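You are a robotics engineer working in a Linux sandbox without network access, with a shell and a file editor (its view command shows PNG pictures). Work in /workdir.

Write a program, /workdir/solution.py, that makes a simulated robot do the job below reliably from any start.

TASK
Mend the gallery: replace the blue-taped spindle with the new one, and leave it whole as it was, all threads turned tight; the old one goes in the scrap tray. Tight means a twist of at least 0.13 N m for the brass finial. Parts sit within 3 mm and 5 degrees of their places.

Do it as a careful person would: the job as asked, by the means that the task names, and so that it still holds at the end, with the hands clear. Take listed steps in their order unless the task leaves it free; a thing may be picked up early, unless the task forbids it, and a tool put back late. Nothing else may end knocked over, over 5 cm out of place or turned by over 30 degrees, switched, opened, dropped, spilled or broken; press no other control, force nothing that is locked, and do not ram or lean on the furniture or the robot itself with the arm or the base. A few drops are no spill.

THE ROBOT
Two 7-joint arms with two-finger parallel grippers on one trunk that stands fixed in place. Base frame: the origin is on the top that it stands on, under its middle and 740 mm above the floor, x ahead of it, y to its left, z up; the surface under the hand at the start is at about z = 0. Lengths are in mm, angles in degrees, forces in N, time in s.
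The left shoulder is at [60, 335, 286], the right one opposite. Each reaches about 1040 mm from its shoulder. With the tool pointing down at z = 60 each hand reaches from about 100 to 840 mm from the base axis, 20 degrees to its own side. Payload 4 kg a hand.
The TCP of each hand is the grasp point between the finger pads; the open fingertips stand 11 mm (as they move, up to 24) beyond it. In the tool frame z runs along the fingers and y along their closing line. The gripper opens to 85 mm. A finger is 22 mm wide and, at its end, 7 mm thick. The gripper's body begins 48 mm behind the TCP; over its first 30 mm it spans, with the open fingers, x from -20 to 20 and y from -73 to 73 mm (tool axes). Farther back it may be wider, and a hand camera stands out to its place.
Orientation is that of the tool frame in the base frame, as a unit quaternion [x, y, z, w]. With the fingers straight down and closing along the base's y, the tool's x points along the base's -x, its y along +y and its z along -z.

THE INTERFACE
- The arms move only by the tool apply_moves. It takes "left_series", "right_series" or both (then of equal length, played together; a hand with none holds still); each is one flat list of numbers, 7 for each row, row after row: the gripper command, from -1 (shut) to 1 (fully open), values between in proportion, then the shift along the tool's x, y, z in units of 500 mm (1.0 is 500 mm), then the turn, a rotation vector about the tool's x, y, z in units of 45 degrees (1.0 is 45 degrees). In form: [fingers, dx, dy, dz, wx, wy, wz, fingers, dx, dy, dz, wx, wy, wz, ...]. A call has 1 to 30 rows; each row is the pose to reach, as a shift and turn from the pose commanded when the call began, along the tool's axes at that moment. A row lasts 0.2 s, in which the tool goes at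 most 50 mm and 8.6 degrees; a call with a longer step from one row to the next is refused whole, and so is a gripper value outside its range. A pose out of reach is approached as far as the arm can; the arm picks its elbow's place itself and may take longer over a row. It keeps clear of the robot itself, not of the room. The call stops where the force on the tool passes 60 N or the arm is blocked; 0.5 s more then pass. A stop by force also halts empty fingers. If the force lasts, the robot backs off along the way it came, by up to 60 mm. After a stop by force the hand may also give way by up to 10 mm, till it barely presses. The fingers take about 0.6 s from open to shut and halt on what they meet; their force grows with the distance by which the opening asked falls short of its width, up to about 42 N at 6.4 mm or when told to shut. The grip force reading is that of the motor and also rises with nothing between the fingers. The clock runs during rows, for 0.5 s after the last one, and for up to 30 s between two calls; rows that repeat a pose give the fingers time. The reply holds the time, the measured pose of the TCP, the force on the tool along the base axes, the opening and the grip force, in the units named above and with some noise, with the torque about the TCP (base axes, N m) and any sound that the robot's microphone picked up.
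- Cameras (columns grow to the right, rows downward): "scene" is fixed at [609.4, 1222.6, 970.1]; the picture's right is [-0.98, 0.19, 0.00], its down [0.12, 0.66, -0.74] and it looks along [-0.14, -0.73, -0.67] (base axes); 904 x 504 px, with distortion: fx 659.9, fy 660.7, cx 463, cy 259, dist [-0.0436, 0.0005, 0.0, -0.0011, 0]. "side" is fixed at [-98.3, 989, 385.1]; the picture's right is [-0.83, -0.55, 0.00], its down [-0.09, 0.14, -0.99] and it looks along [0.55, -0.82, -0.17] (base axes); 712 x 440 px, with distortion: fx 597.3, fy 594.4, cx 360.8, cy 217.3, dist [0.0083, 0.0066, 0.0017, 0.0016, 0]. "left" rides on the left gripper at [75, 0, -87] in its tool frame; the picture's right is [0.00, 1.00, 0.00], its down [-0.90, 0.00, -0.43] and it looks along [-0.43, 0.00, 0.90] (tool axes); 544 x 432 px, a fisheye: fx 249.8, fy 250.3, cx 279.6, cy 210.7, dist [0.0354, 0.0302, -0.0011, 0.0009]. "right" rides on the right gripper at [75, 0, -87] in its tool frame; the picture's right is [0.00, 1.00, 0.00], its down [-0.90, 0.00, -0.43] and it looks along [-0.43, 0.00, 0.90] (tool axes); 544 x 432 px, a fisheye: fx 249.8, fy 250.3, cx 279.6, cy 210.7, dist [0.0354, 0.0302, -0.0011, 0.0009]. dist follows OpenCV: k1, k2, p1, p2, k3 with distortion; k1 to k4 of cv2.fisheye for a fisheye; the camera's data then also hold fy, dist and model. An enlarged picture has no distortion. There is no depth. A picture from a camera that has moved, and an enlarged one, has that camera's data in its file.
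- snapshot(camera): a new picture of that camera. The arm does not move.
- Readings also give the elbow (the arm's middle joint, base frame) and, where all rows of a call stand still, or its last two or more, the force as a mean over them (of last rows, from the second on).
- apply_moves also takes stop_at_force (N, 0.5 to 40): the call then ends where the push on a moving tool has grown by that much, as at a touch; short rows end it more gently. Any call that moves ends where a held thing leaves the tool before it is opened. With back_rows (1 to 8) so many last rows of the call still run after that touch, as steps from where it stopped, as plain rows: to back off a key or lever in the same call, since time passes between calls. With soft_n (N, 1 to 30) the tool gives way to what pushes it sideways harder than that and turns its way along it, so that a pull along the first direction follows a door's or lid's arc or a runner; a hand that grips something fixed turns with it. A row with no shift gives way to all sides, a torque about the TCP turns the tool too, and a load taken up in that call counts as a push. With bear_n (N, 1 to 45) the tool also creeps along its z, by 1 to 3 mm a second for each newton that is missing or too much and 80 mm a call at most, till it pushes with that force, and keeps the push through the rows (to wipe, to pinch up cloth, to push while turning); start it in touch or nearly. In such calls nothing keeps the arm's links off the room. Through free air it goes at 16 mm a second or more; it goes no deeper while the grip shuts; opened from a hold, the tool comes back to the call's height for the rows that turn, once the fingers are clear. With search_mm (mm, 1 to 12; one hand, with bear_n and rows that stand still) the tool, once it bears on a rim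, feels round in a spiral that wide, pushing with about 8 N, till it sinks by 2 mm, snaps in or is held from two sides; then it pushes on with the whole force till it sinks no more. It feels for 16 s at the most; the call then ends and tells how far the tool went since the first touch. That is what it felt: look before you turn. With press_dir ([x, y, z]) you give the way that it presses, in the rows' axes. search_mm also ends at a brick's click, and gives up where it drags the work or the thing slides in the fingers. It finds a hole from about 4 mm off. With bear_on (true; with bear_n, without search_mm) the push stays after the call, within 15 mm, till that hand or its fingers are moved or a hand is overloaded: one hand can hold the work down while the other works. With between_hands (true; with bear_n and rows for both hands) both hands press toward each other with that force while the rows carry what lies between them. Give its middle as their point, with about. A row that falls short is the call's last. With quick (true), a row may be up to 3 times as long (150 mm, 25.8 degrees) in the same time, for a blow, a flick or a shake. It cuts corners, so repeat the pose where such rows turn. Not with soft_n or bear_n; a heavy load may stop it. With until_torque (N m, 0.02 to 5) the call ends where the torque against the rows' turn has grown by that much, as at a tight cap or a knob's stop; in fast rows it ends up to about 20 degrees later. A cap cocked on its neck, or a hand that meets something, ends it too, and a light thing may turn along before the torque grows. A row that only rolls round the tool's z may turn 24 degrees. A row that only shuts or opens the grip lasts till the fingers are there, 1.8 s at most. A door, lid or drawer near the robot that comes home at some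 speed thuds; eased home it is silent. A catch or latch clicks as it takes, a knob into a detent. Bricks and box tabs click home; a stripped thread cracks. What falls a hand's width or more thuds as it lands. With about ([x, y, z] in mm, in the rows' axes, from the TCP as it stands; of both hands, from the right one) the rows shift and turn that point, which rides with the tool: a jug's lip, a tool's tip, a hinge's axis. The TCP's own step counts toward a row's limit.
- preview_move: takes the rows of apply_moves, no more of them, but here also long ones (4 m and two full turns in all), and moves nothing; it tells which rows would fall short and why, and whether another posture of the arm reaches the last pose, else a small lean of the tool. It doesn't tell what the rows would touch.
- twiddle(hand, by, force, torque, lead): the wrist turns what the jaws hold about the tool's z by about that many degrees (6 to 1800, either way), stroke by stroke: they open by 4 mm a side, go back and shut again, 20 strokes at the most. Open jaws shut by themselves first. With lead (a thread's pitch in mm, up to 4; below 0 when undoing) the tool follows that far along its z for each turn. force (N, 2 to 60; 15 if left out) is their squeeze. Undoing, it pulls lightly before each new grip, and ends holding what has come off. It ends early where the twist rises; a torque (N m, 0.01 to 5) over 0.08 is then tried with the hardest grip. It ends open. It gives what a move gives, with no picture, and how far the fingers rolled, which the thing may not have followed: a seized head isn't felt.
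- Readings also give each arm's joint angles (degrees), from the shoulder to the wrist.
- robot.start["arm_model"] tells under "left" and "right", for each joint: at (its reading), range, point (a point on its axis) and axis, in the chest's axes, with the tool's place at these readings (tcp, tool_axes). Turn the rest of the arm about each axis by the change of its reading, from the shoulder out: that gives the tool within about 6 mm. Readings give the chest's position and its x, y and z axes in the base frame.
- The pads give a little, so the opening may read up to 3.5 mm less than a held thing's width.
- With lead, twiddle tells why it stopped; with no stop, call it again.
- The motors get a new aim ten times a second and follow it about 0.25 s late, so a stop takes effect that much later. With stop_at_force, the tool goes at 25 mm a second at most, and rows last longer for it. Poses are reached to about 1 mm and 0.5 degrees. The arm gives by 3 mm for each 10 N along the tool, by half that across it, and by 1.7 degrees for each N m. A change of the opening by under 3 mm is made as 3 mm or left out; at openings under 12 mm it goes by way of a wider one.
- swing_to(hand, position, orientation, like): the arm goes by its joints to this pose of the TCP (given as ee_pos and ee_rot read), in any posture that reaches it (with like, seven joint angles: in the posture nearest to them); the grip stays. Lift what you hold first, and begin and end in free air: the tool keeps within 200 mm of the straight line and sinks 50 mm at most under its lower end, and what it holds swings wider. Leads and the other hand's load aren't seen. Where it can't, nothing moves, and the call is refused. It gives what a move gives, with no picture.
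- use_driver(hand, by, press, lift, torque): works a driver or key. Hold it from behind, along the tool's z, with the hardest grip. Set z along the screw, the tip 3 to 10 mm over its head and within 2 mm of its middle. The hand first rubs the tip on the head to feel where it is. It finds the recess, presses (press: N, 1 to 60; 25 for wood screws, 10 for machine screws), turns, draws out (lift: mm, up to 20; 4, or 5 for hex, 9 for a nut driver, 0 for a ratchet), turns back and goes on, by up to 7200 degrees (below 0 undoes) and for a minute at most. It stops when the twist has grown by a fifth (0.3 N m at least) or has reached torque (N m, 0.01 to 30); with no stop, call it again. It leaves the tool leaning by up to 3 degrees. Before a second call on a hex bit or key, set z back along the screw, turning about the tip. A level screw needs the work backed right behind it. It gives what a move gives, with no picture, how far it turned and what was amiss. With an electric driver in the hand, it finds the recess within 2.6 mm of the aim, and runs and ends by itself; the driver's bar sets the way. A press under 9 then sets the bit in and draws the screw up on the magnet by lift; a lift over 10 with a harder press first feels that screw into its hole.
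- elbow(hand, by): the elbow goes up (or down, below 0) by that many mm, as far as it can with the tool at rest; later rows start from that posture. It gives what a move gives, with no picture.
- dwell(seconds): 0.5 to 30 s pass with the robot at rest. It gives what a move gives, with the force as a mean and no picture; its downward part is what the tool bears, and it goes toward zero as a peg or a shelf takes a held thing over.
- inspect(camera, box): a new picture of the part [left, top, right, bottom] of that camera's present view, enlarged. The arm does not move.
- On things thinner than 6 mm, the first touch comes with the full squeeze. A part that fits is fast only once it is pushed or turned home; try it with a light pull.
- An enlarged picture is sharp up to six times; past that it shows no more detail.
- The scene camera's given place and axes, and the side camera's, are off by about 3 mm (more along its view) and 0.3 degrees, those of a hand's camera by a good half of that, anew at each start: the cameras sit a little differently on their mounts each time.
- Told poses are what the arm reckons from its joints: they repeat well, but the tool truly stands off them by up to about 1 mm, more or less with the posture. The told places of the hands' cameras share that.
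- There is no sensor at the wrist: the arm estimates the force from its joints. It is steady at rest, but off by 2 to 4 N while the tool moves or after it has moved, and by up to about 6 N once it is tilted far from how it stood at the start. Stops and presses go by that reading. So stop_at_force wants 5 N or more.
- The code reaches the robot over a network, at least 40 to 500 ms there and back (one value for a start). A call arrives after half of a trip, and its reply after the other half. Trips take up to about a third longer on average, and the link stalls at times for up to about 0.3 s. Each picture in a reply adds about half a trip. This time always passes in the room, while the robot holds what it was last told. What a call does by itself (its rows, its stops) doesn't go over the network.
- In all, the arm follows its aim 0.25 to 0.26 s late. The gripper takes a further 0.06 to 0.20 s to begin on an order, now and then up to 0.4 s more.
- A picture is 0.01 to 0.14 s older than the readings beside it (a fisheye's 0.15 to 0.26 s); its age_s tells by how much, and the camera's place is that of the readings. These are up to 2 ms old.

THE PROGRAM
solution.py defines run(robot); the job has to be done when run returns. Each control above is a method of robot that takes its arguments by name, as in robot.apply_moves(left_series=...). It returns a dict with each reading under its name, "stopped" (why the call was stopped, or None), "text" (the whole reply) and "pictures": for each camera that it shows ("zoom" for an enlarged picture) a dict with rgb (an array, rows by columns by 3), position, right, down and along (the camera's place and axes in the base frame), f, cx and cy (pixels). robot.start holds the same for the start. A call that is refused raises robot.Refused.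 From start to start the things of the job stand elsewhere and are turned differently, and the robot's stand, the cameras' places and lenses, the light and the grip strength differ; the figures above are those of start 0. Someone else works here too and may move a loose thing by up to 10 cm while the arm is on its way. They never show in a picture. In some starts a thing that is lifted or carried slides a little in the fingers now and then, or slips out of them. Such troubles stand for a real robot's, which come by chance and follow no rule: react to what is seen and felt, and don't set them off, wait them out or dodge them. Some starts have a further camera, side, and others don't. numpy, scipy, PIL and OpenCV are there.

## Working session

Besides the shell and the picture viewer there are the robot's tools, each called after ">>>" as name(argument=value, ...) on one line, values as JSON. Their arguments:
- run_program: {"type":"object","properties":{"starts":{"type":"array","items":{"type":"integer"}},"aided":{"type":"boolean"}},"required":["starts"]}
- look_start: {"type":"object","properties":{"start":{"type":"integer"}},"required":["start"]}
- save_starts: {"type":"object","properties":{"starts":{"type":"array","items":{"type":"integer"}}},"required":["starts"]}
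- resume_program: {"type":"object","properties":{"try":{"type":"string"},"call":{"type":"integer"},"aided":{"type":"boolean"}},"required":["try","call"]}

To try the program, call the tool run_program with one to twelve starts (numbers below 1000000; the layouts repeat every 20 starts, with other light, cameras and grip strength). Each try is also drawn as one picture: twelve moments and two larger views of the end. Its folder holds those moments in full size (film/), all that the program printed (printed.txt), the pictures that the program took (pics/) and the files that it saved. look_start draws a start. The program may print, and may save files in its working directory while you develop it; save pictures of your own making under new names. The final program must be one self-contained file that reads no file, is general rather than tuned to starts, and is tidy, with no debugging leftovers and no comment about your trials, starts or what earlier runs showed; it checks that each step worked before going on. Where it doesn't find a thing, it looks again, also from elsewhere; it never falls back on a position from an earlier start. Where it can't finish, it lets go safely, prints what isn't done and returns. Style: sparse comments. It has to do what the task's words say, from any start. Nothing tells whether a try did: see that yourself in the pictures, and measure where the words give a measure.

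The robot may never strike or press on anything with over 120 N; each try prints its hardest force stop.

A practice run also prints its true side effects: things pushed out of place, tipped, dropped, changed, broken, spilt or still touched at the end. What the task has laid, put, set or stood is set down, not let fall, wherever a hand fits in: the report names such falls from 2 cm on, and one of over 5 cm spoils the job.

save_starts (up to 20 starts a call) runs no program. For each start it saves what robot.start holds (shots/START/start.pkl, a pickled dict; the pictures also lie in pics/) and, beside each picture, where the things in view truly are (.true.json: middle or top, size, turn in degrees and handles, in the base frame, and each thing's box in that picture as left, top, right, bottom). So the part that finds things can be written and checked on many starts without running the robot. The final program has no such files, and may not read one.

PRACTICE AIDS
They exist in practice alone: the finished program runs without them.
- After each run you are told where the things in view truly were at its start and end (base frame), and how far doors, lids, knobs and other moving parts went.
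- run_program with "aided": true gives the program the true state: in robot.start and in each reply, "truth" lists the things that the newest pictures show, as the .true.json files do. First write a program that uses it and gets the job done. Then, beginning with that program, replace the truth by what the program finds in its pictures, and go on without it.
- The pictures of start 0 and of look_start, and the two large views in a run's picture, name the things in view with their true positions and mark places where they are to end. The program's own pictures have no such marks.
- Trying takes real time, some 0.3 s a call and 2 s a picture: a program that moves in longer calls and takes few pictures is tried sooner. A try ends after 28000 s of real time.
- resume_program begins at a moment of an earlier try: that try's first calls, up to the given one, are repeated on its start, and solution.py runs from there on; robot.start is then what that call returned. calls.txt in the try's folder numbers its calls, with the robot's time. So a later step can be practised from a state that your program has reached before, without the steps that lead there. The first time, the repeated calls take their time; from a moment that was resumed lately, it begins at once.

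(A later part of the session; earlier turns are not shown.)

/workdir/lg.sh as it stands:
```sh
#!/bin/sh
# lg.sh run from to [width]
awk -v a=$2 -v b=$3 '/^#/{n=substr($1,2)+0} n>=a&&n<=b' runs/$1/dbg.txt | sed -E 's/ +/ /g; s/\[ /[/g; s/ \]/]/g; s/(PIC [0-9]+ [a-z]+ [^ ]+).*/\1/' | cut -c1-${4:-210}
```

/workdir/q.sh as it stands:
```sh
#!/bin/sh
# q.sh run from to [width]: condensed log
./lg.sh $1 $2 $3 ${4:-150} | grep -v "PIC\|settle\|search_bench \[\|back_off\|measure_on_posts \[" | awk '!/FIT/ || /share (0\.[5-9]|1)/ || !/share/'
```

>>> run_program(starts=[2,11,14,0,4,7,9,13,16,19])

```text
start 2: the program ran to its end; ended at 845 s after 417 calls; force stops 0; side effects: none; picture: runs/048_start2/film.png
truly, at the start (base frame, mm): spindle middle [366.0, 440.0, 76.0], turned -180.0 degrees; spindle middle [322.0, 440.0, 76.0], turned -180.0 degrees; spindle middle [399.0, 353.0, 67.0], turned 148.0 degrees; spindle middle [234.0, 440.0, 76.0], turned -180.0 degrees; top rail middle [300.0, 440.0, 128.0], turned 180.0 degrees; brass finial middle [412.0, 440.0, 155.0], turned -180.0 degrees; brass finial middle [188.0, 440.0, 155.0], turned -180.0 degrees; blue-taped spindle middle [278.0, 440.0, 76.0], turned -180.0 degrees; scrap tray top [619.0, 380.0, 4.0], turned -176.0 degrees; parquetry leaflet middle [589.0, 60.0, 133.0], turned -90.0 degrees; broad diamond middle [420.0, 80.0, 10.0], turned -99.0 degrees; broad diamond middle [325.0, 128.0, 10.0], turned -86.0 degrees; broad diamond middle [230.0, 80.0, 10.0], turned -82.0 degrees; ten-sided frame middle [285.0, -100.0, 12.0], turned -90.0 degrees; broad diamond middle [420.0, 175.0, 10.0], turned -83.0 degrees; gallery base middle [300.0, 440.0, 77.0], turned -180.0 degrees
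truly, at the end (base frame, mm): spindle middle [366.0, 440.0, 76.0], turned -179.0 degrees; spindle middle [322.0, 440.0, 76.0], turned -180.0 degrees; spindle middle [616.0, 380.0, 57.0], turned 146.0 degrees; spindle middle [234.0, 439.0, 76.0], turned -179.0 degrees; top rail middle [300.0, 440.0, 128.0], turned -180.0 degrees; brass finial middle [412.0, 440.0, 161.0], turned -101.0 degrees; brass finial middle [188.0, 439.0, 155.0], turned -180.0 degrees; blue-taped spindle middle [278.0, 440.0, 76.0], turned -180.0 degrees; scrap tray top [619.0, 380.0, 4.0], turned -176.0 degrees; gallery base middle [300.0, 440.0, 77.0], turned -180.0 degrees; spindle block middle [433.0, 342.0, 11.0], turned 178.0 degrees; broad diamond middle [421.0, 175.0, 10.0], turned -82.0 degrees; slim diamond middle [325.0, -328.0, 10.0], turned -86.0 degrees; broad diamond middle [325.0, 128.0, 10.0], turned -86.0 degrees; broad diamond middle [230.0, 175.0, 10.0], turned -96.0 degrees; slim diamond middle [420.0, -280.0, 10.0], turned -99.0 degrees
DROP [317. -58.  10.] #61
DROP [ 42. -87. 192.] #82
FAILED bring | something is in the way to the far finial #97
FAILED bring | the far finial is not where it should be #125
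DROP [ 90. -28. 192.] #195
FAILED bring | the far finial is held askew #215
FAILED park | the far finial slipped out of the fingers #220
FAILED bring | the far finial slipped out of the fingers #343
FAILED bring | the far finial is held askew #362
CYCLES 3

start 11: the program ran to its end; ended at 832 s after 406 calls; force stops 0; side effects: gallery finial was dropped, not set down; picture: runs/048_start11/film.png
truly, at the start (base frame, mm): spindle middle [416.0, 290.0, 76.0], turned -180.0 degrees; spindle middle [372.0, 290.0, 76.0], turned -180.0 degrees; spindle middle [563.0, 331.0, 67.0], turned -178.0 degrees; spindle middle [284.0, 290.0, 76.0], turned -180.0 degrees; top rail middle [350.0, 290.0, 128.0], turned 180.0 degrees; brass finial middle [462.0, 290.0, 155.0], turned -180.0 degrees; brass finial middle [238.0, 290.0, 155.0], turned -180.0 degrees; blue-taped spindle middle [328.0, 290.0, 76.0], turned -180.0 degrees; scrap tray top [669.0, 271.0, 4.0], turned -179.0 degrees; broad diamond middle [375.0, -22.0, 10.0], turned -86.0 degrees; broad diamond middle [470.0, 25.0, 10.0], turned -83.0 degrees; broad diamond middle [280.0, 25.0, 10.0], turned -96.0 degrees; broad diamond middle [470.0, -70.0, 10.0], turned -99.0 degrees; broad diamond middle [280.0, -70.0, 10.0], turned -82.0 degrees; parquetry leaflet middle [639.0, -90.0, 133.0], turned -90.0 degrees; gallery base middle [350.0, 290.0, 77.0], turned -180.0 degrees
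truly, at the end (base frame, mm): spindle middle [416.0, 291.0, 76.0], turned -179.0 degrees; spindle middle [372.0, 291.0, 76.0], turned 180.0 degrees; spindle middle [668.0, 272.0, 57.0], turned -176.0 degrees; spindle middle [284.0, 291.0, 76.0], turned -179.0 degrees; top rail middle [350.0, 291.0, 128.0], turned -180.0 degrees; brass finial middle [462.0, 291.0, 155.0], turned -180.0 degrees; brass finial middle [238.0, 291.0, 161.0], turned 68.0 degrees; blue-taped spindle middle [328.0, 291.0, 76.0], turned 179.0 degrees; scrap tray top [669.0, 271.0, 4.0], turned -179.0 degrees; gallery base middle [350.0, 291.0, 77.0], turned -180.0 degrees; spindle block middle [563.0, 331.0, 11.0], turned -178.0 degrees; ten-sided frame middle [335.0, -250.0, 12.0], turned -90.0 degrees; slim diamond middle [375.0, -478.0, 10.0], turned -86.0 degrees; slim diamond middle [470.0, -430.0, 10.0], turned -99.0 degrees; scrap tray middle [669.0, 271.0, 18.0], turned -179.0 degrees
DROP [318. -16.  10.] #70
DROP [-34. -98. 128.] #91
DROP [-106.   -0.  162.] #144
DROP [-34. -98. 162.] #197
DROP [-71. -52. 192.] #266
DROP [-74. -48. 192.] #323
FAILED bring | the near finial is held askew #348
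CYCLES 5

start 14: the program ran to its end; ended at 838 s after 360 calls; force stops 0; side effects: gallery finial was dropped, not set down; picture: runs/048_start14/film.png
truly, at the start (base frame, mm): spindle middle [366.0, 290.0, 76.0], turned -180.0 degrees; spindle middle [322.0, 290.0, 76.0], turned -180.0 degrees; spindle middle [496.0, 355.0, 67.0], turned -175.0 degrees; spindle middle [234.0, 290.0, 76.0], turned -180.0 degrees; top rail middle [300.0, 290.0, 128.0], turned 180.0 degrees; brass finial middle [412.0, 290.0, 155.0], turned -180.0 degrees; brass finial middle [188.0, 290.0, 155.0], turned -180.0 degrees; blue-taped spindle middle [278.0, 290.0, 76.0], turned -180.0 degrees; scrap tray top [619.0, 238.0, 4.0], turned -175.0 degrees; broad diamond middle [420.0, 25.0, 10.0], turned -83.0 degrees; broad diamond middle [325.0, -22.0, 10.0], turned -86.0 degrees; broad diamond middle [420.0, -70.0, 10.0], turned -99.0 degrees; parquetry leaflet middle [589.0, -90.0, 133.0], turned -90.0 degrees; broad diamond middle [230.0, 25.0, 10.0], turned -96.0 degrees; spindle block middle [496.0, 355.0, 11.0], turned -175.0 degrees; broad diamond middle [230.0, -70.0, 10.0], turned -82.0 degrees
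truly, at the end (base frame, mm): spindle middle [366.0, 290.0, 76.0], turned 180.0 degrees; spindle middle [322.0, 290.0, 76.0], turned -179.0 degrees; spindle middle [615.0, 238.0, 57.0], turned -168.0 degrees; spindle middle [234.0, 290.0, 76.0], turned 180.0 degrees; top rail middle [300.0, 290.0, 128.0], turned -180.0 degrees; brass finial middle [412.0, 290.0, 161.0], turned -64.0 degrees; brass finial middle [188.0, 289.0, 155.0], turned -180.0 degrees; blue-taped spindle middle [278.0, 290.0, 76.0], turned 180.0 degrees; scrap tray top [619.0, 238.0, 4.0], turned -175.0 degrees; gallery base middle [300.0, 290.0, 77.0], turned -180.0 degrees; spindle block middle [496.0, 355.0, 11.0], turned -175.0 degrees; ten-sided frame middle [285.0, -250.0, 12.0], turned -90.0 degrees; scrap tray middle [619.0, 238.0, 18.0], turned -175.0 degrees; slim diamond middle [420.0, -430.0, 10.0], turned -99.0 degrees; slim diamond middle [325.0, -478.0, 10.0], turned -86.0 degrees
DROP [316. -51.  10.] #61
DROP [ 95. -22. 192.] #84
DROP [ 60. -64. 192.] #144
FAILED bring | the far finial is held askew #162
DROP [103. -11. 192.] #237
DROP [ 96. -19. 192.] #292
FAILED bring | the far finial is held askew #310
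CYCLES 4

start 0: the program ran to its end; ended at 2320 s after 840 calls; force stops 2, the hardest at 60 N; side effects: gallery rail is still touched; gallery split was dropped, not set down; picture: runs/048_start0/film.png
truly, at the start (base frame, mm): spindle middle [416.0, 390.0, 76.0], turned -180.0 degrees; spindle middle [372.0, 390.0, 76.0], turned -180.0 degrees; spindle middle [522.0, 302.0, 67.0], turned 144.0 degrees; spindle middle [284.0, 390.0, 76.0], turned -180.0 degrees; top rail middle [350.0, 390.0, 128.0], turned 180.0 degrees; brass finial middle [462.0, 390.0, 155.0], turned -180.0 degrees; brass finial middle [238.0, 390.0, 155.0], turned -180.0 degrees; blue-taped spindle middle [328.0, 390.0, 76.0], turned -180.0 degrees; scrap tray top [668.0, 390.0, 4.0], turned -179.0 degrees; broad diamond middle [375.0, 78.0, 10.0], turned -86.0 degrees; broad diamond middle [470.0, 30.0, 10.0], turned -99.0 degrees; broad diamond middle [280.0, 30.0, 10.0], turned -82.0 degrees; broad diamond middle [470.0, 125.0, 10.0], turned -83.0 degrees; parquetry leaflet middle [639.0, 10.0, 133.0], turned -90.0 degrees; broad diamond middle [280.0, 125.0, 10.0], turned -96.0 degrees; ten-sided frame middle [335.0, -150.0, 12.0], turned -90.0 degrees
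truly, at the end (base frame, mm): spindle middle [417.0, 389.0, 76.0], turned 180.0 degrees; spindle middle [373.0, 389.0, 76.0], turned 180.0 degrees; spindle middle [329.0, 389.0, 76.0], turned 144.0 degrees; spindle middle [285.0, 389.0, 76.0], turned 180.0 degrees; top rail middle [303.0, 157.0, 225.0], turned -76.0 degrees; brass finial middle [385.0, 291.0, 20.0], turned 165.0 degrees; brass finial middle [315.0, 290.0, 20.0], turned 153.0 degrees; blue-taped spindle middle [665.0, 374.0, 12.0], turned 1.0 degrees; scrap tray top [668.0, 390.0, 4.0], turned -179.0 degrees; broad diamond middle [280.0, 30.0, 10.0], turned -82.0 degrees; broad diamond middle [375.0, 78.0, 10.0], turned -86.0 degrees; broad diamond middle [279.0, 97.0, 10.0], turned -98.0 degrees; broad diamond middle [470.0, 30.0, 10.0], turned -99.0 degrees; broad diamond middle [470.0, 125.0, 10.0], turned -83.0 degrees; gallery base middle [351.0, 389.0, 77.0], turned 180.0 degrees; ten-sided frame middle [335.0, -150.0, 12.0], turned -90.0 degrees
DROP rail ['lift_rail'] [   2. -119.  164.] #133
FAILED bring | the rail slipped out of the fingers #137
DROP old spindle ['scrap_old', 'scrap', 'hover'] [315.   1. 136.] #154
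FAILED bring | the old spindle slipped out of the fingers #158
FAILED bring | the rail is the wrong way up #204
FAILED park | the rail slipped out of the fingers #221
FAILED bring | the rail is not where it should be #295
FAILED bring | stopped in row 8 (left hand): the arm was blocked (hand on the other arm); the commanded pose is now the measu #363
FAILED bring | the rail is not where it should be #434
FAILED bring | the rail is not where it should be #507
FAILED bring | the rail is not where it should be #580
FAILED bring | the rail is not where it should be #652
FAILED bring | the rail is not where it should be #729
FAILED bring | stopped in row 6 (left hand): the arm was blocked (hand on the other arm); the commanded pose is now the measu #801
FAILED bring | out of calls #811
FAILED bring | out of calls #822
FAILED bring | out of calls #833
Stopped: the rail is not where it should be. Not done: put the rail back, put on the far finial, tighten the far finial, put on the near finial, tighten the near finial, leave the old spindle in the tray, leave the gallery whole

start 4: the program ran to its end; ended at 1082 s after 379 calls; force stops 0; side effects: none; picture: runs/048_start4/film.png
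truly, at the start (base frame, mm): spindle middle [416.0, 290.0, 76.0], turned -180.0 degrees; spindle middle [372.0, 290.0, 76.0], turned -180.0 degrees; spindle middle [552.0, 270.0, 67.0], turned 168.0 degrees; spindle middle [284.0, 290.0, 76.0], turned -180.0 degrees; top rail middle [350.0, 290.0, 128.0], turned 180.0 degrees; brass finial middle [462.0, 290.0, 155.0], turned -180.0 degrees; brass finial middle [238.0, 290.0, 155.0], turned -180.0 degrees; blue-taped spindle middle [328.0, 290.0, 76.0], turned -180.0 degrees; scrap tray top [663.0, 225.0, 4.0], turned -180.0 degrees; broad diamond middle [375.0, -22.0, 10.0], turned -86.0 degrees; broad diamond middle [280.0, 25.0, 10.0], turned -96.0 degrees; broad diamond middle [470.0, 25.0, 10.0], turned -83.0 degrees; broad diamond middle [280.0, -70.0, 10.0], turned -82.0 degrees; broad diamond middle [470.0, -70.0, 10.0], turned -99.0 degrees; gallery base middle [350.0, 290.0, 77.0], turned -180.0 degrees; parquetry leaflet middle [639.0, -90.0, 133.0], turned -90.0 degrees
truly, at the end (base frame, mm): spindle middle [417.0, 291.0, 76.0], turned 180.0 degrees; spindle middle [373.0, 291.0, 76.0], turned -180.0 degrees; spindle middle [329.0, 290.0, 76.0], turned 168.0 degrees; spindle middle [285.0, 290.0, 76.0], turned -180.0 degrees; top rail middle [351.0, 291.0, 128.0], turned -180.0 degrees; brass finial middle [463.0, 291.0, 155.0], turned -132.0 degrees; brass finial middle [239.0, 290.0, 155.0], turned -128.0 degrees; blue-taped spindle middle [657.0, 223.0, 12.0], turned 180.0 degrees; scrap tray top [663.0, 225.0, 4.0], turned -180.0 degrees; gallery base middle [351.0, 290.0, 77.0], turned -180.0 degrees; spindle block middle [551.0, 270.0, 11.0], turned 168.0 degrees; ten-sided frame middle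 [335.0, -250.0, 12.0], turned -90.0 degrees; slim diamond middle [375.0, -478.0, 10.0], turned -86.0 degrees; slim diamond middle [470.0, -430.0, 10.0], turned -99.0 degrees; scrap tray middle [663.0, 225.0, 18.0], turned -180.0 degrees
DROP old spindle ['scrap_old', 'scrap', 'hover'] [276.  -4. 291.] #160
FAILED bring | the old spindle slipped out of the fingers #164

start 7: the program ran to its end; ended at 1861 s after 803 calls; force stops 0; side effects: gallery split on the floor; gallery split was dropped, not set down; picture: runs/048_start7/film.png
truly, at the start (base frame, mm): spindle middle [366.0, 390.0, 76.0], turned -180.0 degrees; spindle middle [322.0, 390.0, 76.0], turned -180.0 degrees; spindle middle [438.0, 305.0, 67.0], turned -180.0 degrees; spindle middle [234.0, 390.0, 76.0], turned -180.0 degrees; top rail middle [300.0, 390.0, 128.0], turned 180.0 degrees; brass finial middle [412.0, 390.0, 155.0], turned -180.0 degrees; brass finial middle [188.0, 390.0, 155.0], turned -180.0 degrees; blue-taped spindle middle [278.0, 390.0, 76.0], turned -180.0 degrees; scrap tray top [627.0, 374.0, 4.0], turned -176.0 degrees; broad diamond middle [420.0, 30.0, 10.0], turned -99.0 degrees; broad diamond middle [325.0, 78.0, 10.0], turned -86.0 degrees; parquetry leaflet middle [589.0, 10.0, 133.0], turned -90.0 degrees; broad diamond middle [420.0, 125.0, 10.0], turned -83.0 degrees; broad diamond middle [230.0, 30.0, 10.0], turned -82.0 degrees; gallery base middle [300.0, 390.0, 77.0], turned -180.0 degrees; broad diamond middle [230.0, 125.0, 10.0], turned -96.0 degrees
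truly, at the end (base frame, mm): spindle middle [366.0, 391.0, 76.0], turned 179.0 degrees; spindle middle [322.0, 390.0, 76.0], turned -180.0 degrees; spindle middle [278.0, 390.0, 76.0], turned 180.0 degrees; spindle middle [235.0, 390.0, 76.0], turned -180.0 degrees; top rail middle [301.0, 390.0, 128.0], turned -180.0 degrees; brass finial middle [413.0, 391.0, 155.0], turned -126.0 degrees; brass finial middle [189.0, 389.0, 155.0], turned -150.0 degrees; blue-taped spindle middle [1173.0, 609.0, -732.0], turned -33.0 degrees; scrap tray top [627.0, 374.0, 4.0], turned -176.0 degrees; gallery base middle [301.0, 390.0, 77.0], turned -180.0 degrees; spindle block middle [437.0, 305.0, 11.0], turned -180.0 degrees; broad diamond middle [420.0, 125.0, 10.0], turned -83.0 degrees; slim diamond middle [325.0, -378.0, 10.0], turned -86.0 degrees; slim diamond middle [420.0, -330.0, 10.0], turned -99.0 degrees; scrap tray middle [627.0, 374.0, 18.0], turned -176.0 degrees; slim diamond middle [420.0, -425.0, 10.0], turned -83.0 degrees
DROP rail ['lift_rail', 'draw_out', 'feel'] [ -1.  -0. 136.] #137
DROP old spindle ['scrap_old', 'scrap', 'hover'] [327. -12. 287.] #164
FAILED bring | the old spindle slipped out of the fingers #168
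FAILED bring | the old spindle is not where it should be #201
FAILED bring | the old spindle is not where it should be #232
DROP new spindle ['pull_spare', 'draw_out', 'feel'] [137. -87.  71.] #252
DROP rail ['fit_rail'] [   1. -160.   44.] #285
FAILED bring | the rail slipped out of the fingers #289
FAILED bring | the old spindle is not where it should be #488
FAILED bring | the old spindle is not where it should be #523
FAILED bring | the old spindle is not where it should be #556
FAILED bring | the old spindle is not where it should be #589
FAILED bring | the old spindle is not where it should be #622
FAILED bring | the old spindle is not where it should be #655
FAILED bring | the old spindle is not where it should be #686
FAILED bring | the old spindle is not where it should be #719
FAILED bring | the old spindle is not where it should be #750
FAILED bring | the old spindle is not where it should be #783
FAILED bring | out of calls #790
FAILED bring | out of calls #797
Stopped: the old spindle is not in the tray. Not done: leave the old spindle in the tray, leave the gallery whole

start 9: the program ran to its end; ended at 1165 s after 464 calls; force stops 0; side effects: none; picture: runs/048_start9/film.png
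truly, at the start (base frame, mm): spindle middle [366.0, 340.0, 76.0], turned -180.0 degrees; spindle middle [322.0, 340.0, 76.0], turned -180.0 degrees; spindle middle [401.0, 253.0, 67.0], turned 152.0 degrees; spindle middle [234.0, 340.0, 76.0], turned -180.0 degrees; top rail middle [300.0, 340.0, 128.0], turned 180.0 degrees; brass finial middle [412.0, 340.0, 155.0], turned -180.0 degrees; brass finial middle [188.0, 340.0, 155.0], turned -180.0 degrees; blue-taped spindle middle [278.0, 340.0, 76.0], turned -180.0 degrees; scrap tray top [626.0, 312.0, 4.0], turned -178.0 degrees; broad diamond middle [325.0, 28.0, 10.0], turned -86.0 degrees; broad diamond middle [420.0, -20.0, 10.0], turned -99.0 degrees; parquetry leaflet middle [589.0, -40.0, 133.0], turned -90.0 degrees; broad diamond middle [420.0, 75.0, 10.0], turned -83.0 degrees; broad diamond middle [230.0, -20.0, 10.0], turned -82.0 degrees; broad diamond middle [230.0, 75.0, 10.0], turned -96.0 degrees; spindle block middle [401.0, 253.0, 11.0], turned 152.0 degrees
truly, at the end (base frame, mm): spindle middle [365.0, 341.0, 76.0], turned 180.0 degrees; spindle middle [321.0, 341.0, 76.0], turned -179.0 degrees; spindle middle [277.0, 340.0, 76.0], turned 176.0 degrees; spindle middle [233.0, 340.0, 76.0], turned -180.0 degrees; top rail middle [299.0, 341.0, 128.0], turned -180.0 degrees; brass finial middle [411.0, 341.0, 155.0], turned -126.0 degrees; brass finial middle [187.0, 340.0, 155.0], turned -85.0 degrees; blue-taped spindle middle [633.0, 293.0, 12.0], turned 6.0 degrees; scrap tray top [626.0, 312.0, 4.0], turned -178.0 degrees; gallery base middle [299.0, 340.0, 77.0], turned -180.0 degrees; spindle block middle [401.0, 253.0, 11.0], turned 152.0 degrees; scrap tray middle [626.0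, 312.0, 18.0], turned -178.0 degrees; slim diamond middle [420.0, -380.0, 10.0], turned -99.0 degrees; ten-sided frame middle [285.0, -200.0, 12.0], turned -90.0 degrees; slim diamond middle [325.0, -428.0, 10.0], turned -86.0 degrees; broad diamond middle [420.0, 75.0, 10.0], turned -83.0 degrees
FAILED bring | the near finial slipped out of the fingers #123
DROP rail ['park', 'set_down', 'feel'] [   0. -156.   38.] #145
FAILED bring | the rail slipped out of the fingers #149
DROP old spindle ['pull_old', 'draw_out', 'feel'] [-21.  -1.  96.] #162
FAILED bring | the near finial is held askew #312
FAILED bring | the near finial slipped out of the fingers #347
FAILED bring | the near finial is not where it should be #371

start 13: the program ran to its end; ended at 1685 s after 646 calls; force stops 0; side effects: gallery split was dropped, not set down; picture: runs/048_start13/film.png
truly, at the start (base frame, mm): spindle middle [366.0, 340.0, 76.0], turned -180.0 degrees; spindle middle [322.0, 340.0, 76.0], turned -180.0 degrees; spindle middle [513.0, 348.0, 67.0], turned -167.0 degrees; spindle middle [234.0, 340.0, 76.0], turned -180.0 degrees; top rail middle [300.0, 340.0, 128.0], turned 180.0 degrees; brass finial middle [412.0, 340.0, 155.0], turned -180.0 degrees; brass finial middle [188.0, 340.0, 155.0], turned -180.0 degrees; blue-taped spindle middle [278.0, 340.0, 76.0], turned -180.0 degrees; scrap tray top [630.0, 338.0, 4.0], turned -176.0 degrees; broad diamond middle [420.0, 75.0, 10.0], turned -83.0 degrees; broad diamond middle [325.0, 28.0, 10.0], turned -86.0 degrees; broad diamond middle [420.0, -20.0, 10.0], turned -99.0 degrees; parquetry leaflet middle [589.0, -40.0, 133.0], turned -90.0 degrees; broad diamond middle [230.0, 75.0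, 10.0], turned -96.0 degrees; broad diamond middle [230.0, -20.0, 10.0], turned -82.0 degrees; gallery base middle [300.0, 340.0, 77.0], turned -180.0 degrees
truly, at the end (base frame, mm): spindle middle [367.0, 339.0, 76.0], turned 179.0 degrees; spindle middle [323.0, 339.0, 76.0], turned -179.0 degrees; spindle middle [279.0, 339.0, 76.0], turned -166.0 degrees; spindle middle [235.0, 339.0, 76.0], turned -179.0 degrees; top rail middle [301.0, 339.0, 128.0], turned -180.0 degrees; brass finial middle [413.0, 339.0, 155.0], turned -119.0 degrees; brass finial middle [189.0, 339.0, 155.0], turned -157.0 degrees; blue-taped spindle middle [279.0, 274.0, 8.0], turned -94.0 degrees; scrap tray top [630.0, 338.0, 4.0], turned -176.0 degrees; gallery base middle [301.0, 339.0, 77.0], turned -180.0 degrees; spindle block middle [513.0, 348.0, 11.0], turned -167.0 degrees; slim diamond middle [420.0, -380.0, 10.0], turned -99.0 degrees; ten-sided frame middle [285.0, -200.0, 12.0], turned -90.0 degrees; scrap tray middle [630.0, 338.0, 18.0], turned -176.0 degrees; slim diamond middle [325.0, -428.0, 10.0], turned -86.0 degrees; broad diamond middle [420.0, 75.0, 10.0], turned -83.0 degrees
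DROP rail ['park', 'set_down', 'feel'] [  -0. -160.   44.] #148
FAILED bring | the rail slipped out of the fingers #152
DROP old spindle ['scrap', 'find_tray'] [ 13. -51. 282.] #167
FAILED bring | the old spindle slipped out of the fingers #171
FAILED bring | the old spindle lies out of reach #189
FAILED bring | the old spindle lies out of reach #205
FAILED bring | the rail does not go onto its studs #263
DROP rail ['park', 'set_down', 'feel'] [  -0. -160.   41.] #272
FAILED park | the rail slipped out of the fingers #276
FAILED bring | the old spindle lies out of reach #462
FAILED bring | the old spindle lies out of reach #478
FAILED bring | the old spindle lies out of reach #494
FAILED bring | the old spindle lies out of reach #510
FAILED bring | the old spindle lies out of reach #526
FAILED bring | the old spindle lies out of reach #542
FAILED bring | the old spindle lies out of reach #558
FAILED bring | the old spindle lies out of reach #574
FAILED bring | the old spindle lies out of reach #590
FAILED bring | the old spindle lies out of reach #608
FAILED bring | the old spindle lies out of reach #624
FAILED bring | the old spindle lies out of reach #640
Stopped: the old spindle is not in the tray. Not done: leave the old spindle in the tray, leave the gallery whole

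start 16: the program ran to its end; ended at 998 s after 373 calls; force stops 0; side effects: none; picture: runs/048_start16/film.png
truly, at the start (base frame, mm): spindle middle [416.0, 290.0, 76.0], turned -180.0 degrees; spindle middle [372.0, 290.0, 76.0], turned -180.0 degrees; spindle middle [548.0, 264.0, 67.0], turned 178.0 degrees; spindle middle [284.0, 290.0, 76.0], turned -180.0 degrees; top rail middle [350.0, 290.0, 128.0], turned 180.0 degrees; brass finial middle [462.0, 290.0, 155.0], turned -180.0 degrees; brass finial middle [238.0, 290.0, 155.0], turned -180.0 degrees; blue-taped spindle middle [328.0, 290.0, 76.0], turned -180.0 degrees; scrap tray top [674.0, 283.0, 4.0], turned 175.0 degrees; gallery base middle [350.0, 290.0, 77.0], turned -180.0 degrees; broad diamond middle [375.0, -22.0, 10.0], turned -86.0 degrees; broad diamond middle [280.0, 25.0, 10.0], turned -96.0 degrees; broad diamond middle [470.0, 25.0, 10.0], turned -83.0 degrees; broad diamond middle [280.0, -70.0, 10.0], turned -82.0 degrees; broad diamond middle [470.0, -70.0, 10.0], turned -99.0 degrees; parquetry leaflet middle [639.0, -90.0, 133.0], turned -90.0 degrees
truly, at the end (base frame, mm): spindle middle [416.0, 289.0, 76.0], turned 180.0 degrees; spindle middle [373.0, 289.0, 76.0], turned 179.0 degrees; spindle middle [329.0, 289.0, 76.0], turned 168.0 degrees; spindle middle [285.0, 289.0, 76.0], turned -179.0 degrees; top rail middle [351.0, 289.0, 128.0], turned -180.0 degrees; brass finial middle [463.0, 290.0, 155.0], turned -124.0 degrees; brass finial middle [239.0, 289.0, 155.0], turned -132.0 degrees; blue-taped spindle middle [671.0, 282.0, 12.0], turned -5.0 degrees; scrap tray top [674.0, 282.0, 4.0], turned 175.0 degrees; gallery base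 middle [351.0, 289.0, 77.0], turned -180.0 degrees; spindle block middle [548.0, 264.0, 11.0], turned 178.0 degrees; ten-sided frame middle [335.0, -250.0, 12.0], turned -90.0 degrees; slim diamond middle [375.0, -478.0, 10.0], turned -86.0 degrees; slim diamond middle [470.0, -430.0, 10.0], turned -99.0 degrees; scrap tray middle [674.0, 282.0, 18.0], turned 175.0 degrees
DROP old spindle ['scrap', 'find_tray'] [ 12. -51. 282.] #159
FAILED bring | the old spindle slipped out of the fingers #163
DROP rail ['fit_rail'] [ -0.   0. 176.] #244
FAILED bring | the rail slipped out of the fingers #248

start 19: the program ran to its end; ended at 1372 s after 514 calls; force stops 0; side effects: gallery split was dropped, not set down; picture: runs/048_start19/film.png
truly, at the start (base frame, mm): spindle middle [416.0, 290.0, 76.0], turned -180.0 degrees; spindle middle [372.0, 290.0, 76.0], turned -180.0 degrees; spindle middle [482.0, 216.0, 67.0], turned -177.0 degrees; spindle middle [284.0, 290.0, 76.0], turned -180.0 degrees; top rail middle [350.0, 290.0, 128.0], turned 180.0 degrees; brass finial middle [462.0, 290.0, 155.0], turned -180.0 degrees; brass finial middle [238.0, 290.0, 155.0], turned -180.0 degrees; blue-taped spindle middle [328.0, 290.0, 76.0], turned -180.0 degrees; scrap tray top [678.0, 251.0, 4.0], turned -179.0 degrees; gallery base middle [350.0, 290.0, 77.0], turned -180.0 degrees; broad diamond middle [375.0, -22.0, 10.0], turned -86.0 degrees; broad diamond middle [280.0, 25.0, 10.0], turned -96.0 degrees; broad diamond middle [470.0, 25.0, 10.0], turned -83.0 degrees; broad diamond middle [280.0, -70.0, 10.0], turned -82.0 degrees; broad diamond middle [470.0, -70.0, 10.0], turned -99.0 degrees; spindle block middle [482.0, 216.0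, 11.0], turned -177.0 degrees
truly, at the end (base frame, mm): spindle middle [415.0, 290.0, 76.0], turned 180.0 degrees; spindle middle [371.0, 290.0, 76.0], turned -180.0 degrees; spindle middle [327.0, 290.0, 76.0], turned -176.0 degrees; spindle middle [283.0, 290.0, 76.0], turned -179.0 degrees; top rail middle [349.0, 290.0, 128.0], turned -180.0 degrees; brass finial middle [461.0, 291.0, 155.0], turned -126.0 degrees; brass finial middle [237.0, 289.0, 155.0], turned -128.0 degrees; blue-taped spindle middle [676.0, 250.0, 12.0], turned 2.0 degrees; scrap tray top [679.0, 251.0, 4.0], turned -179.0 degrees; gallery base middle [349.0, 290.0, 77.0], turned -180.0 degrees; spindle block middle [482.0, 216.0, 11.0], turned -177.0 degrees; ten-sided frame middle [335.0, -250.0, 12.0], turned -90.0 degrees; slim diamond middle [375.0, -478.0, 10.0], turned -86.0 degrees; slim diamond middle [470.0, -430.0, 10.0], turned -99.0 degrees; scrap tray middle [679.0, 251.0, 18.0], turned -179.0 degrees
DROP rail ['lift_rail'] [ -1. -96. 163.] #135
FAILED bring | the rail slipped out of the fingers #139
DROP old spindle ['scrap_old', 'scrap', 'hover'] [312. -11. 289.] #157
FAILED bring | the old spindle slipped out of the fingers #161
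FAILED bring | a pose is out of reach #189
DROP rail ['fit_rail', 'settle'] [  2.  -1. 157.] #282
FAILED bring | the rail slipped out of the fingers #286
FAILED measure_posts | the post is not where it should be #296
```

```bash
cd /workdir; ls; wc -l src/*.py clean.py solution.py; ./q.sh 048_start0 190 230
```

```text
body.py
cam0.py
clean.py
dev.py
ed.py
ev.sh
inj.py
lg.sh
lib0.py
lib1.py
mk.sh
mont.py
ov.py
pics
q.sh
refit.pkl
refit.py
res.py
runs
shots
solution.py
src
start0
t1.py
t10.py
t11.pkl
t11.py
t12.py
t13.py
t14.py
t15.py
t2.py
t3.py
t4.py
t5.py
t6.py
t7.py
t8.py
t9.py
tq.py
truth.py
v0.py
v1.py
v2
v2.py
v3.py
v3a
v3b
v4.py
v4a
v4b
v5.py
v5a
v5b
v5c
v6.py
v7.py
z_debug_plain.py
z_drop.py
    81 src/a_geom.py
   116 src/b_shapes.py
   437 src/c_vision.py
   180 src/d_arm.py
   774 src/e_job.py
    93 src/z_debug.py
  1588 clean.py
  1740 solution.py
  5009 total
 FIT 97 search_bench/pose_at_rest/likeliest RAIL [354.44 182.95 7.07] d [-0.32 -1.22 0.] rot [-0. 0. 0.02] share 0.68
 FIT 98 search_bench/pose_at_rest/likeliest RAIL [355.39 184.52 7.07] d [2.53 0.19 0.] rot [-0. -0. -0.1] share 0.69
 FIT 99 search_bench/pose_at_rest/likeliest RAIL [354.23 184.24 0.] d [-0.02 -0.01 0.] rot [0. 0. -0.33] share 0.93
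 FIT 100 search_bench/pose_at_rest/likeliest RAIL [355.28 185.35 14.11] d [0.32 0.94 0.] rot [0. 0. -0.36] share 0.50
 FIT 102 search_bench/pose_at_rest/likeliest RAIL [353.66 189.97 5.13] d [-1.78 0.77 0.] rot [-0. -0. -0.16] share 0.55
#193 PREVIEW every row is in reach
#194 546.9 pick_up/try_grip/reach_in [363.2 186. 295.3] e [1.2 -0. 0.3] yaw 13.2 [0. 0.] F [-1.1, 0.1, 0.8] Mz 0.04 w 46.4 0.0 j [15 6 -11 103 1 71 -4
#197 563.0 pick_up/try_grip/reach_in/feel [363.3 186.1 23.] e [1.3 0.1 0.] yaw 13.2 [0. 0.] F [0.3, -0.7, 0.1] Mz -0.17 w 46.4 0.0 j [22 35 -5 127 9 1
#201 569.6 pick_up/try_grip/take/grip [362.6 185.7 23.4] e [0.6 -0.3 0.4] yaw 13.0 [0.2 -0.1] F [0.9, -2.2, 6.9] Mz -0.12 w 30.0 42.1 j [22 35 -5 128 
 FIT 103 pick_up/try_grip/take RAIL_FRONT [356.2 183.69 0.] d [1.97 -0.55 0.] rot [0. 0. 0.15] share 0.78
 FIT 104 fit_rail/right_way_up/sockets_show RAIL_SOCKET [356.15 183.81 0.] d [-0.05 0.11 0.] rot [0. 0. 0.] share 1.00
FAILED bring | the rail is the wrong way up #204
 FIT 105 park/right_way_up/sockets_show RAIL_SOCKET [355.28 184.46 193.02] d [-0.02 0.52 0.] rot [0. 0. 0.] share 1.00
#206 577.8 park/turn_over [339.9 99.3 279.9] e [-0.1 -0.7 -0.1] yaw 89.5 [-0.1 0.2] F [0.2, -0.1, -0.7] Mz -0.18 w 30.0 41.4 j [31 10 -10 101 2 69 -13
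#207 SWING 582.5 [-27.9, 47.6, -15.0, 135.7, -72.5, 78.7, 89.1] None
#208 584.2 park/turn_over/take_end [340.5 -102. 263.4] e [0.8 0.4 -0.] yaw 0.2 [0. 57.3] F [2.5, 2.3, -3.1] Mz 0.41 w 59.9 0.0 j [-28 48 -15 136 -73 7
#209 589.6 park/turn_over/take_end/feel [340.3 -12.4 263.2] e [0.6 -0. -0.2] yaw 0.3 [-0.1 57.3] F [3.8, 2.4, -2.4] Mz 0.63 w 59.9 0.1 j [-15 49 -22 1
#210 591.3 park/turn_over/take_end/grip [340.4 -12.6 263.2] e [0.7 -0.2 -0.2] yaw 0.2 [0. 57.3] F [3.8, 2.2, -1.9] Mz 0.57 w 14.0 42.1 j [-15 49 -22 1
#211 592.6 park/turn_over/let_go/grip [339.8 99.5 279.9] e [-0.2 -0.5 -0.1] yaw 90.0 [0. 0.2] F [-0.2, 0.2, 0.2] Mz -0.18 w 46.4 0.0 j [31 10 -10 101 
#212 594.3 park/turn_over/let_go [339.4 99.5 325.5] e [-0.6 -0.3 0.5] yaw 90.0 [0. 0.2] F [1.2, -0.4, -0.3] Mz -0.13 w 46.4 0.0 j [31 8 -10 95 2 78 -1
#213 598.3 park/turn_over [339.8 -12.5 263.1] e [0.1 -0.1 -0.3] yaw 179.8 [0. 57.3] F [2.7, 2.5, -1.4] Mz 0.42 w 14.0 42.2 j [-16 50 -24 138 -91 72 -8
#215 600.1 park/turn_over/reach_in [340. 100.8 325.2] e [-0.3 0.2 0.2] yaw 90.0 [0. 0.2] F [-0.3, -0.3, -1.7] Mz -0.12 w 60.5 0.0 j [31 8 -10 95 2 78 
#216 603.4 park/turn_over/reach_in/feel [340.2 100.2 282.4] e [-0.1 -0.4 2.9] yaw 90.0 [-0.2 0.3] F [-1.0, 0.7, 7.9] Mz -0.21 w 60.8 1.9 j [31 10 -10 
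#218 606.3 park/turn_over/take/grip [340.4 100.5 284.1] e [0.1 -0.1 4.6] yaw 90.0 [0.2 -0.4] F [-0.8, 0.8, 11.6] Mz -0.18 w 0.0 32.1 j [30 9 -10 101 2
#219 608.2 park/turn_over/feel [340.3 -11.6 240.5] e [0. 0. 0.] yaw 180.2 [-0.1 57.3] F [3.7, 1.2, -2.5] Mz 0.55 w 14.0 41.4 j [-15 54 -22 137 -91 72 
FAILED park | the rail slipped out of the fingers #221
FAILED see_rail_home | the rail is not where it should be #227
#228 626.7 measure_posts [358.2 388.6 224.2] e [-0.8 -0.3 -0.8] yaw 0.0 [0.1 -0.1] F [0.8, -1.3, 0.1] Mz 0.02 w 84.8 0.0 j [-1 5 11 118 -1 57 13] 
 FIT 112 measure_posts POST [238.8 388.33 121.] d [-0.24 -0.24 0.] rot [0. 0. 0.] share 0.92
 FIT 113 measure_posts POST [462.98 388.86 121.] d [-0.06 -0.28 0.] rot [0. 0. 0.] share 0.89
```

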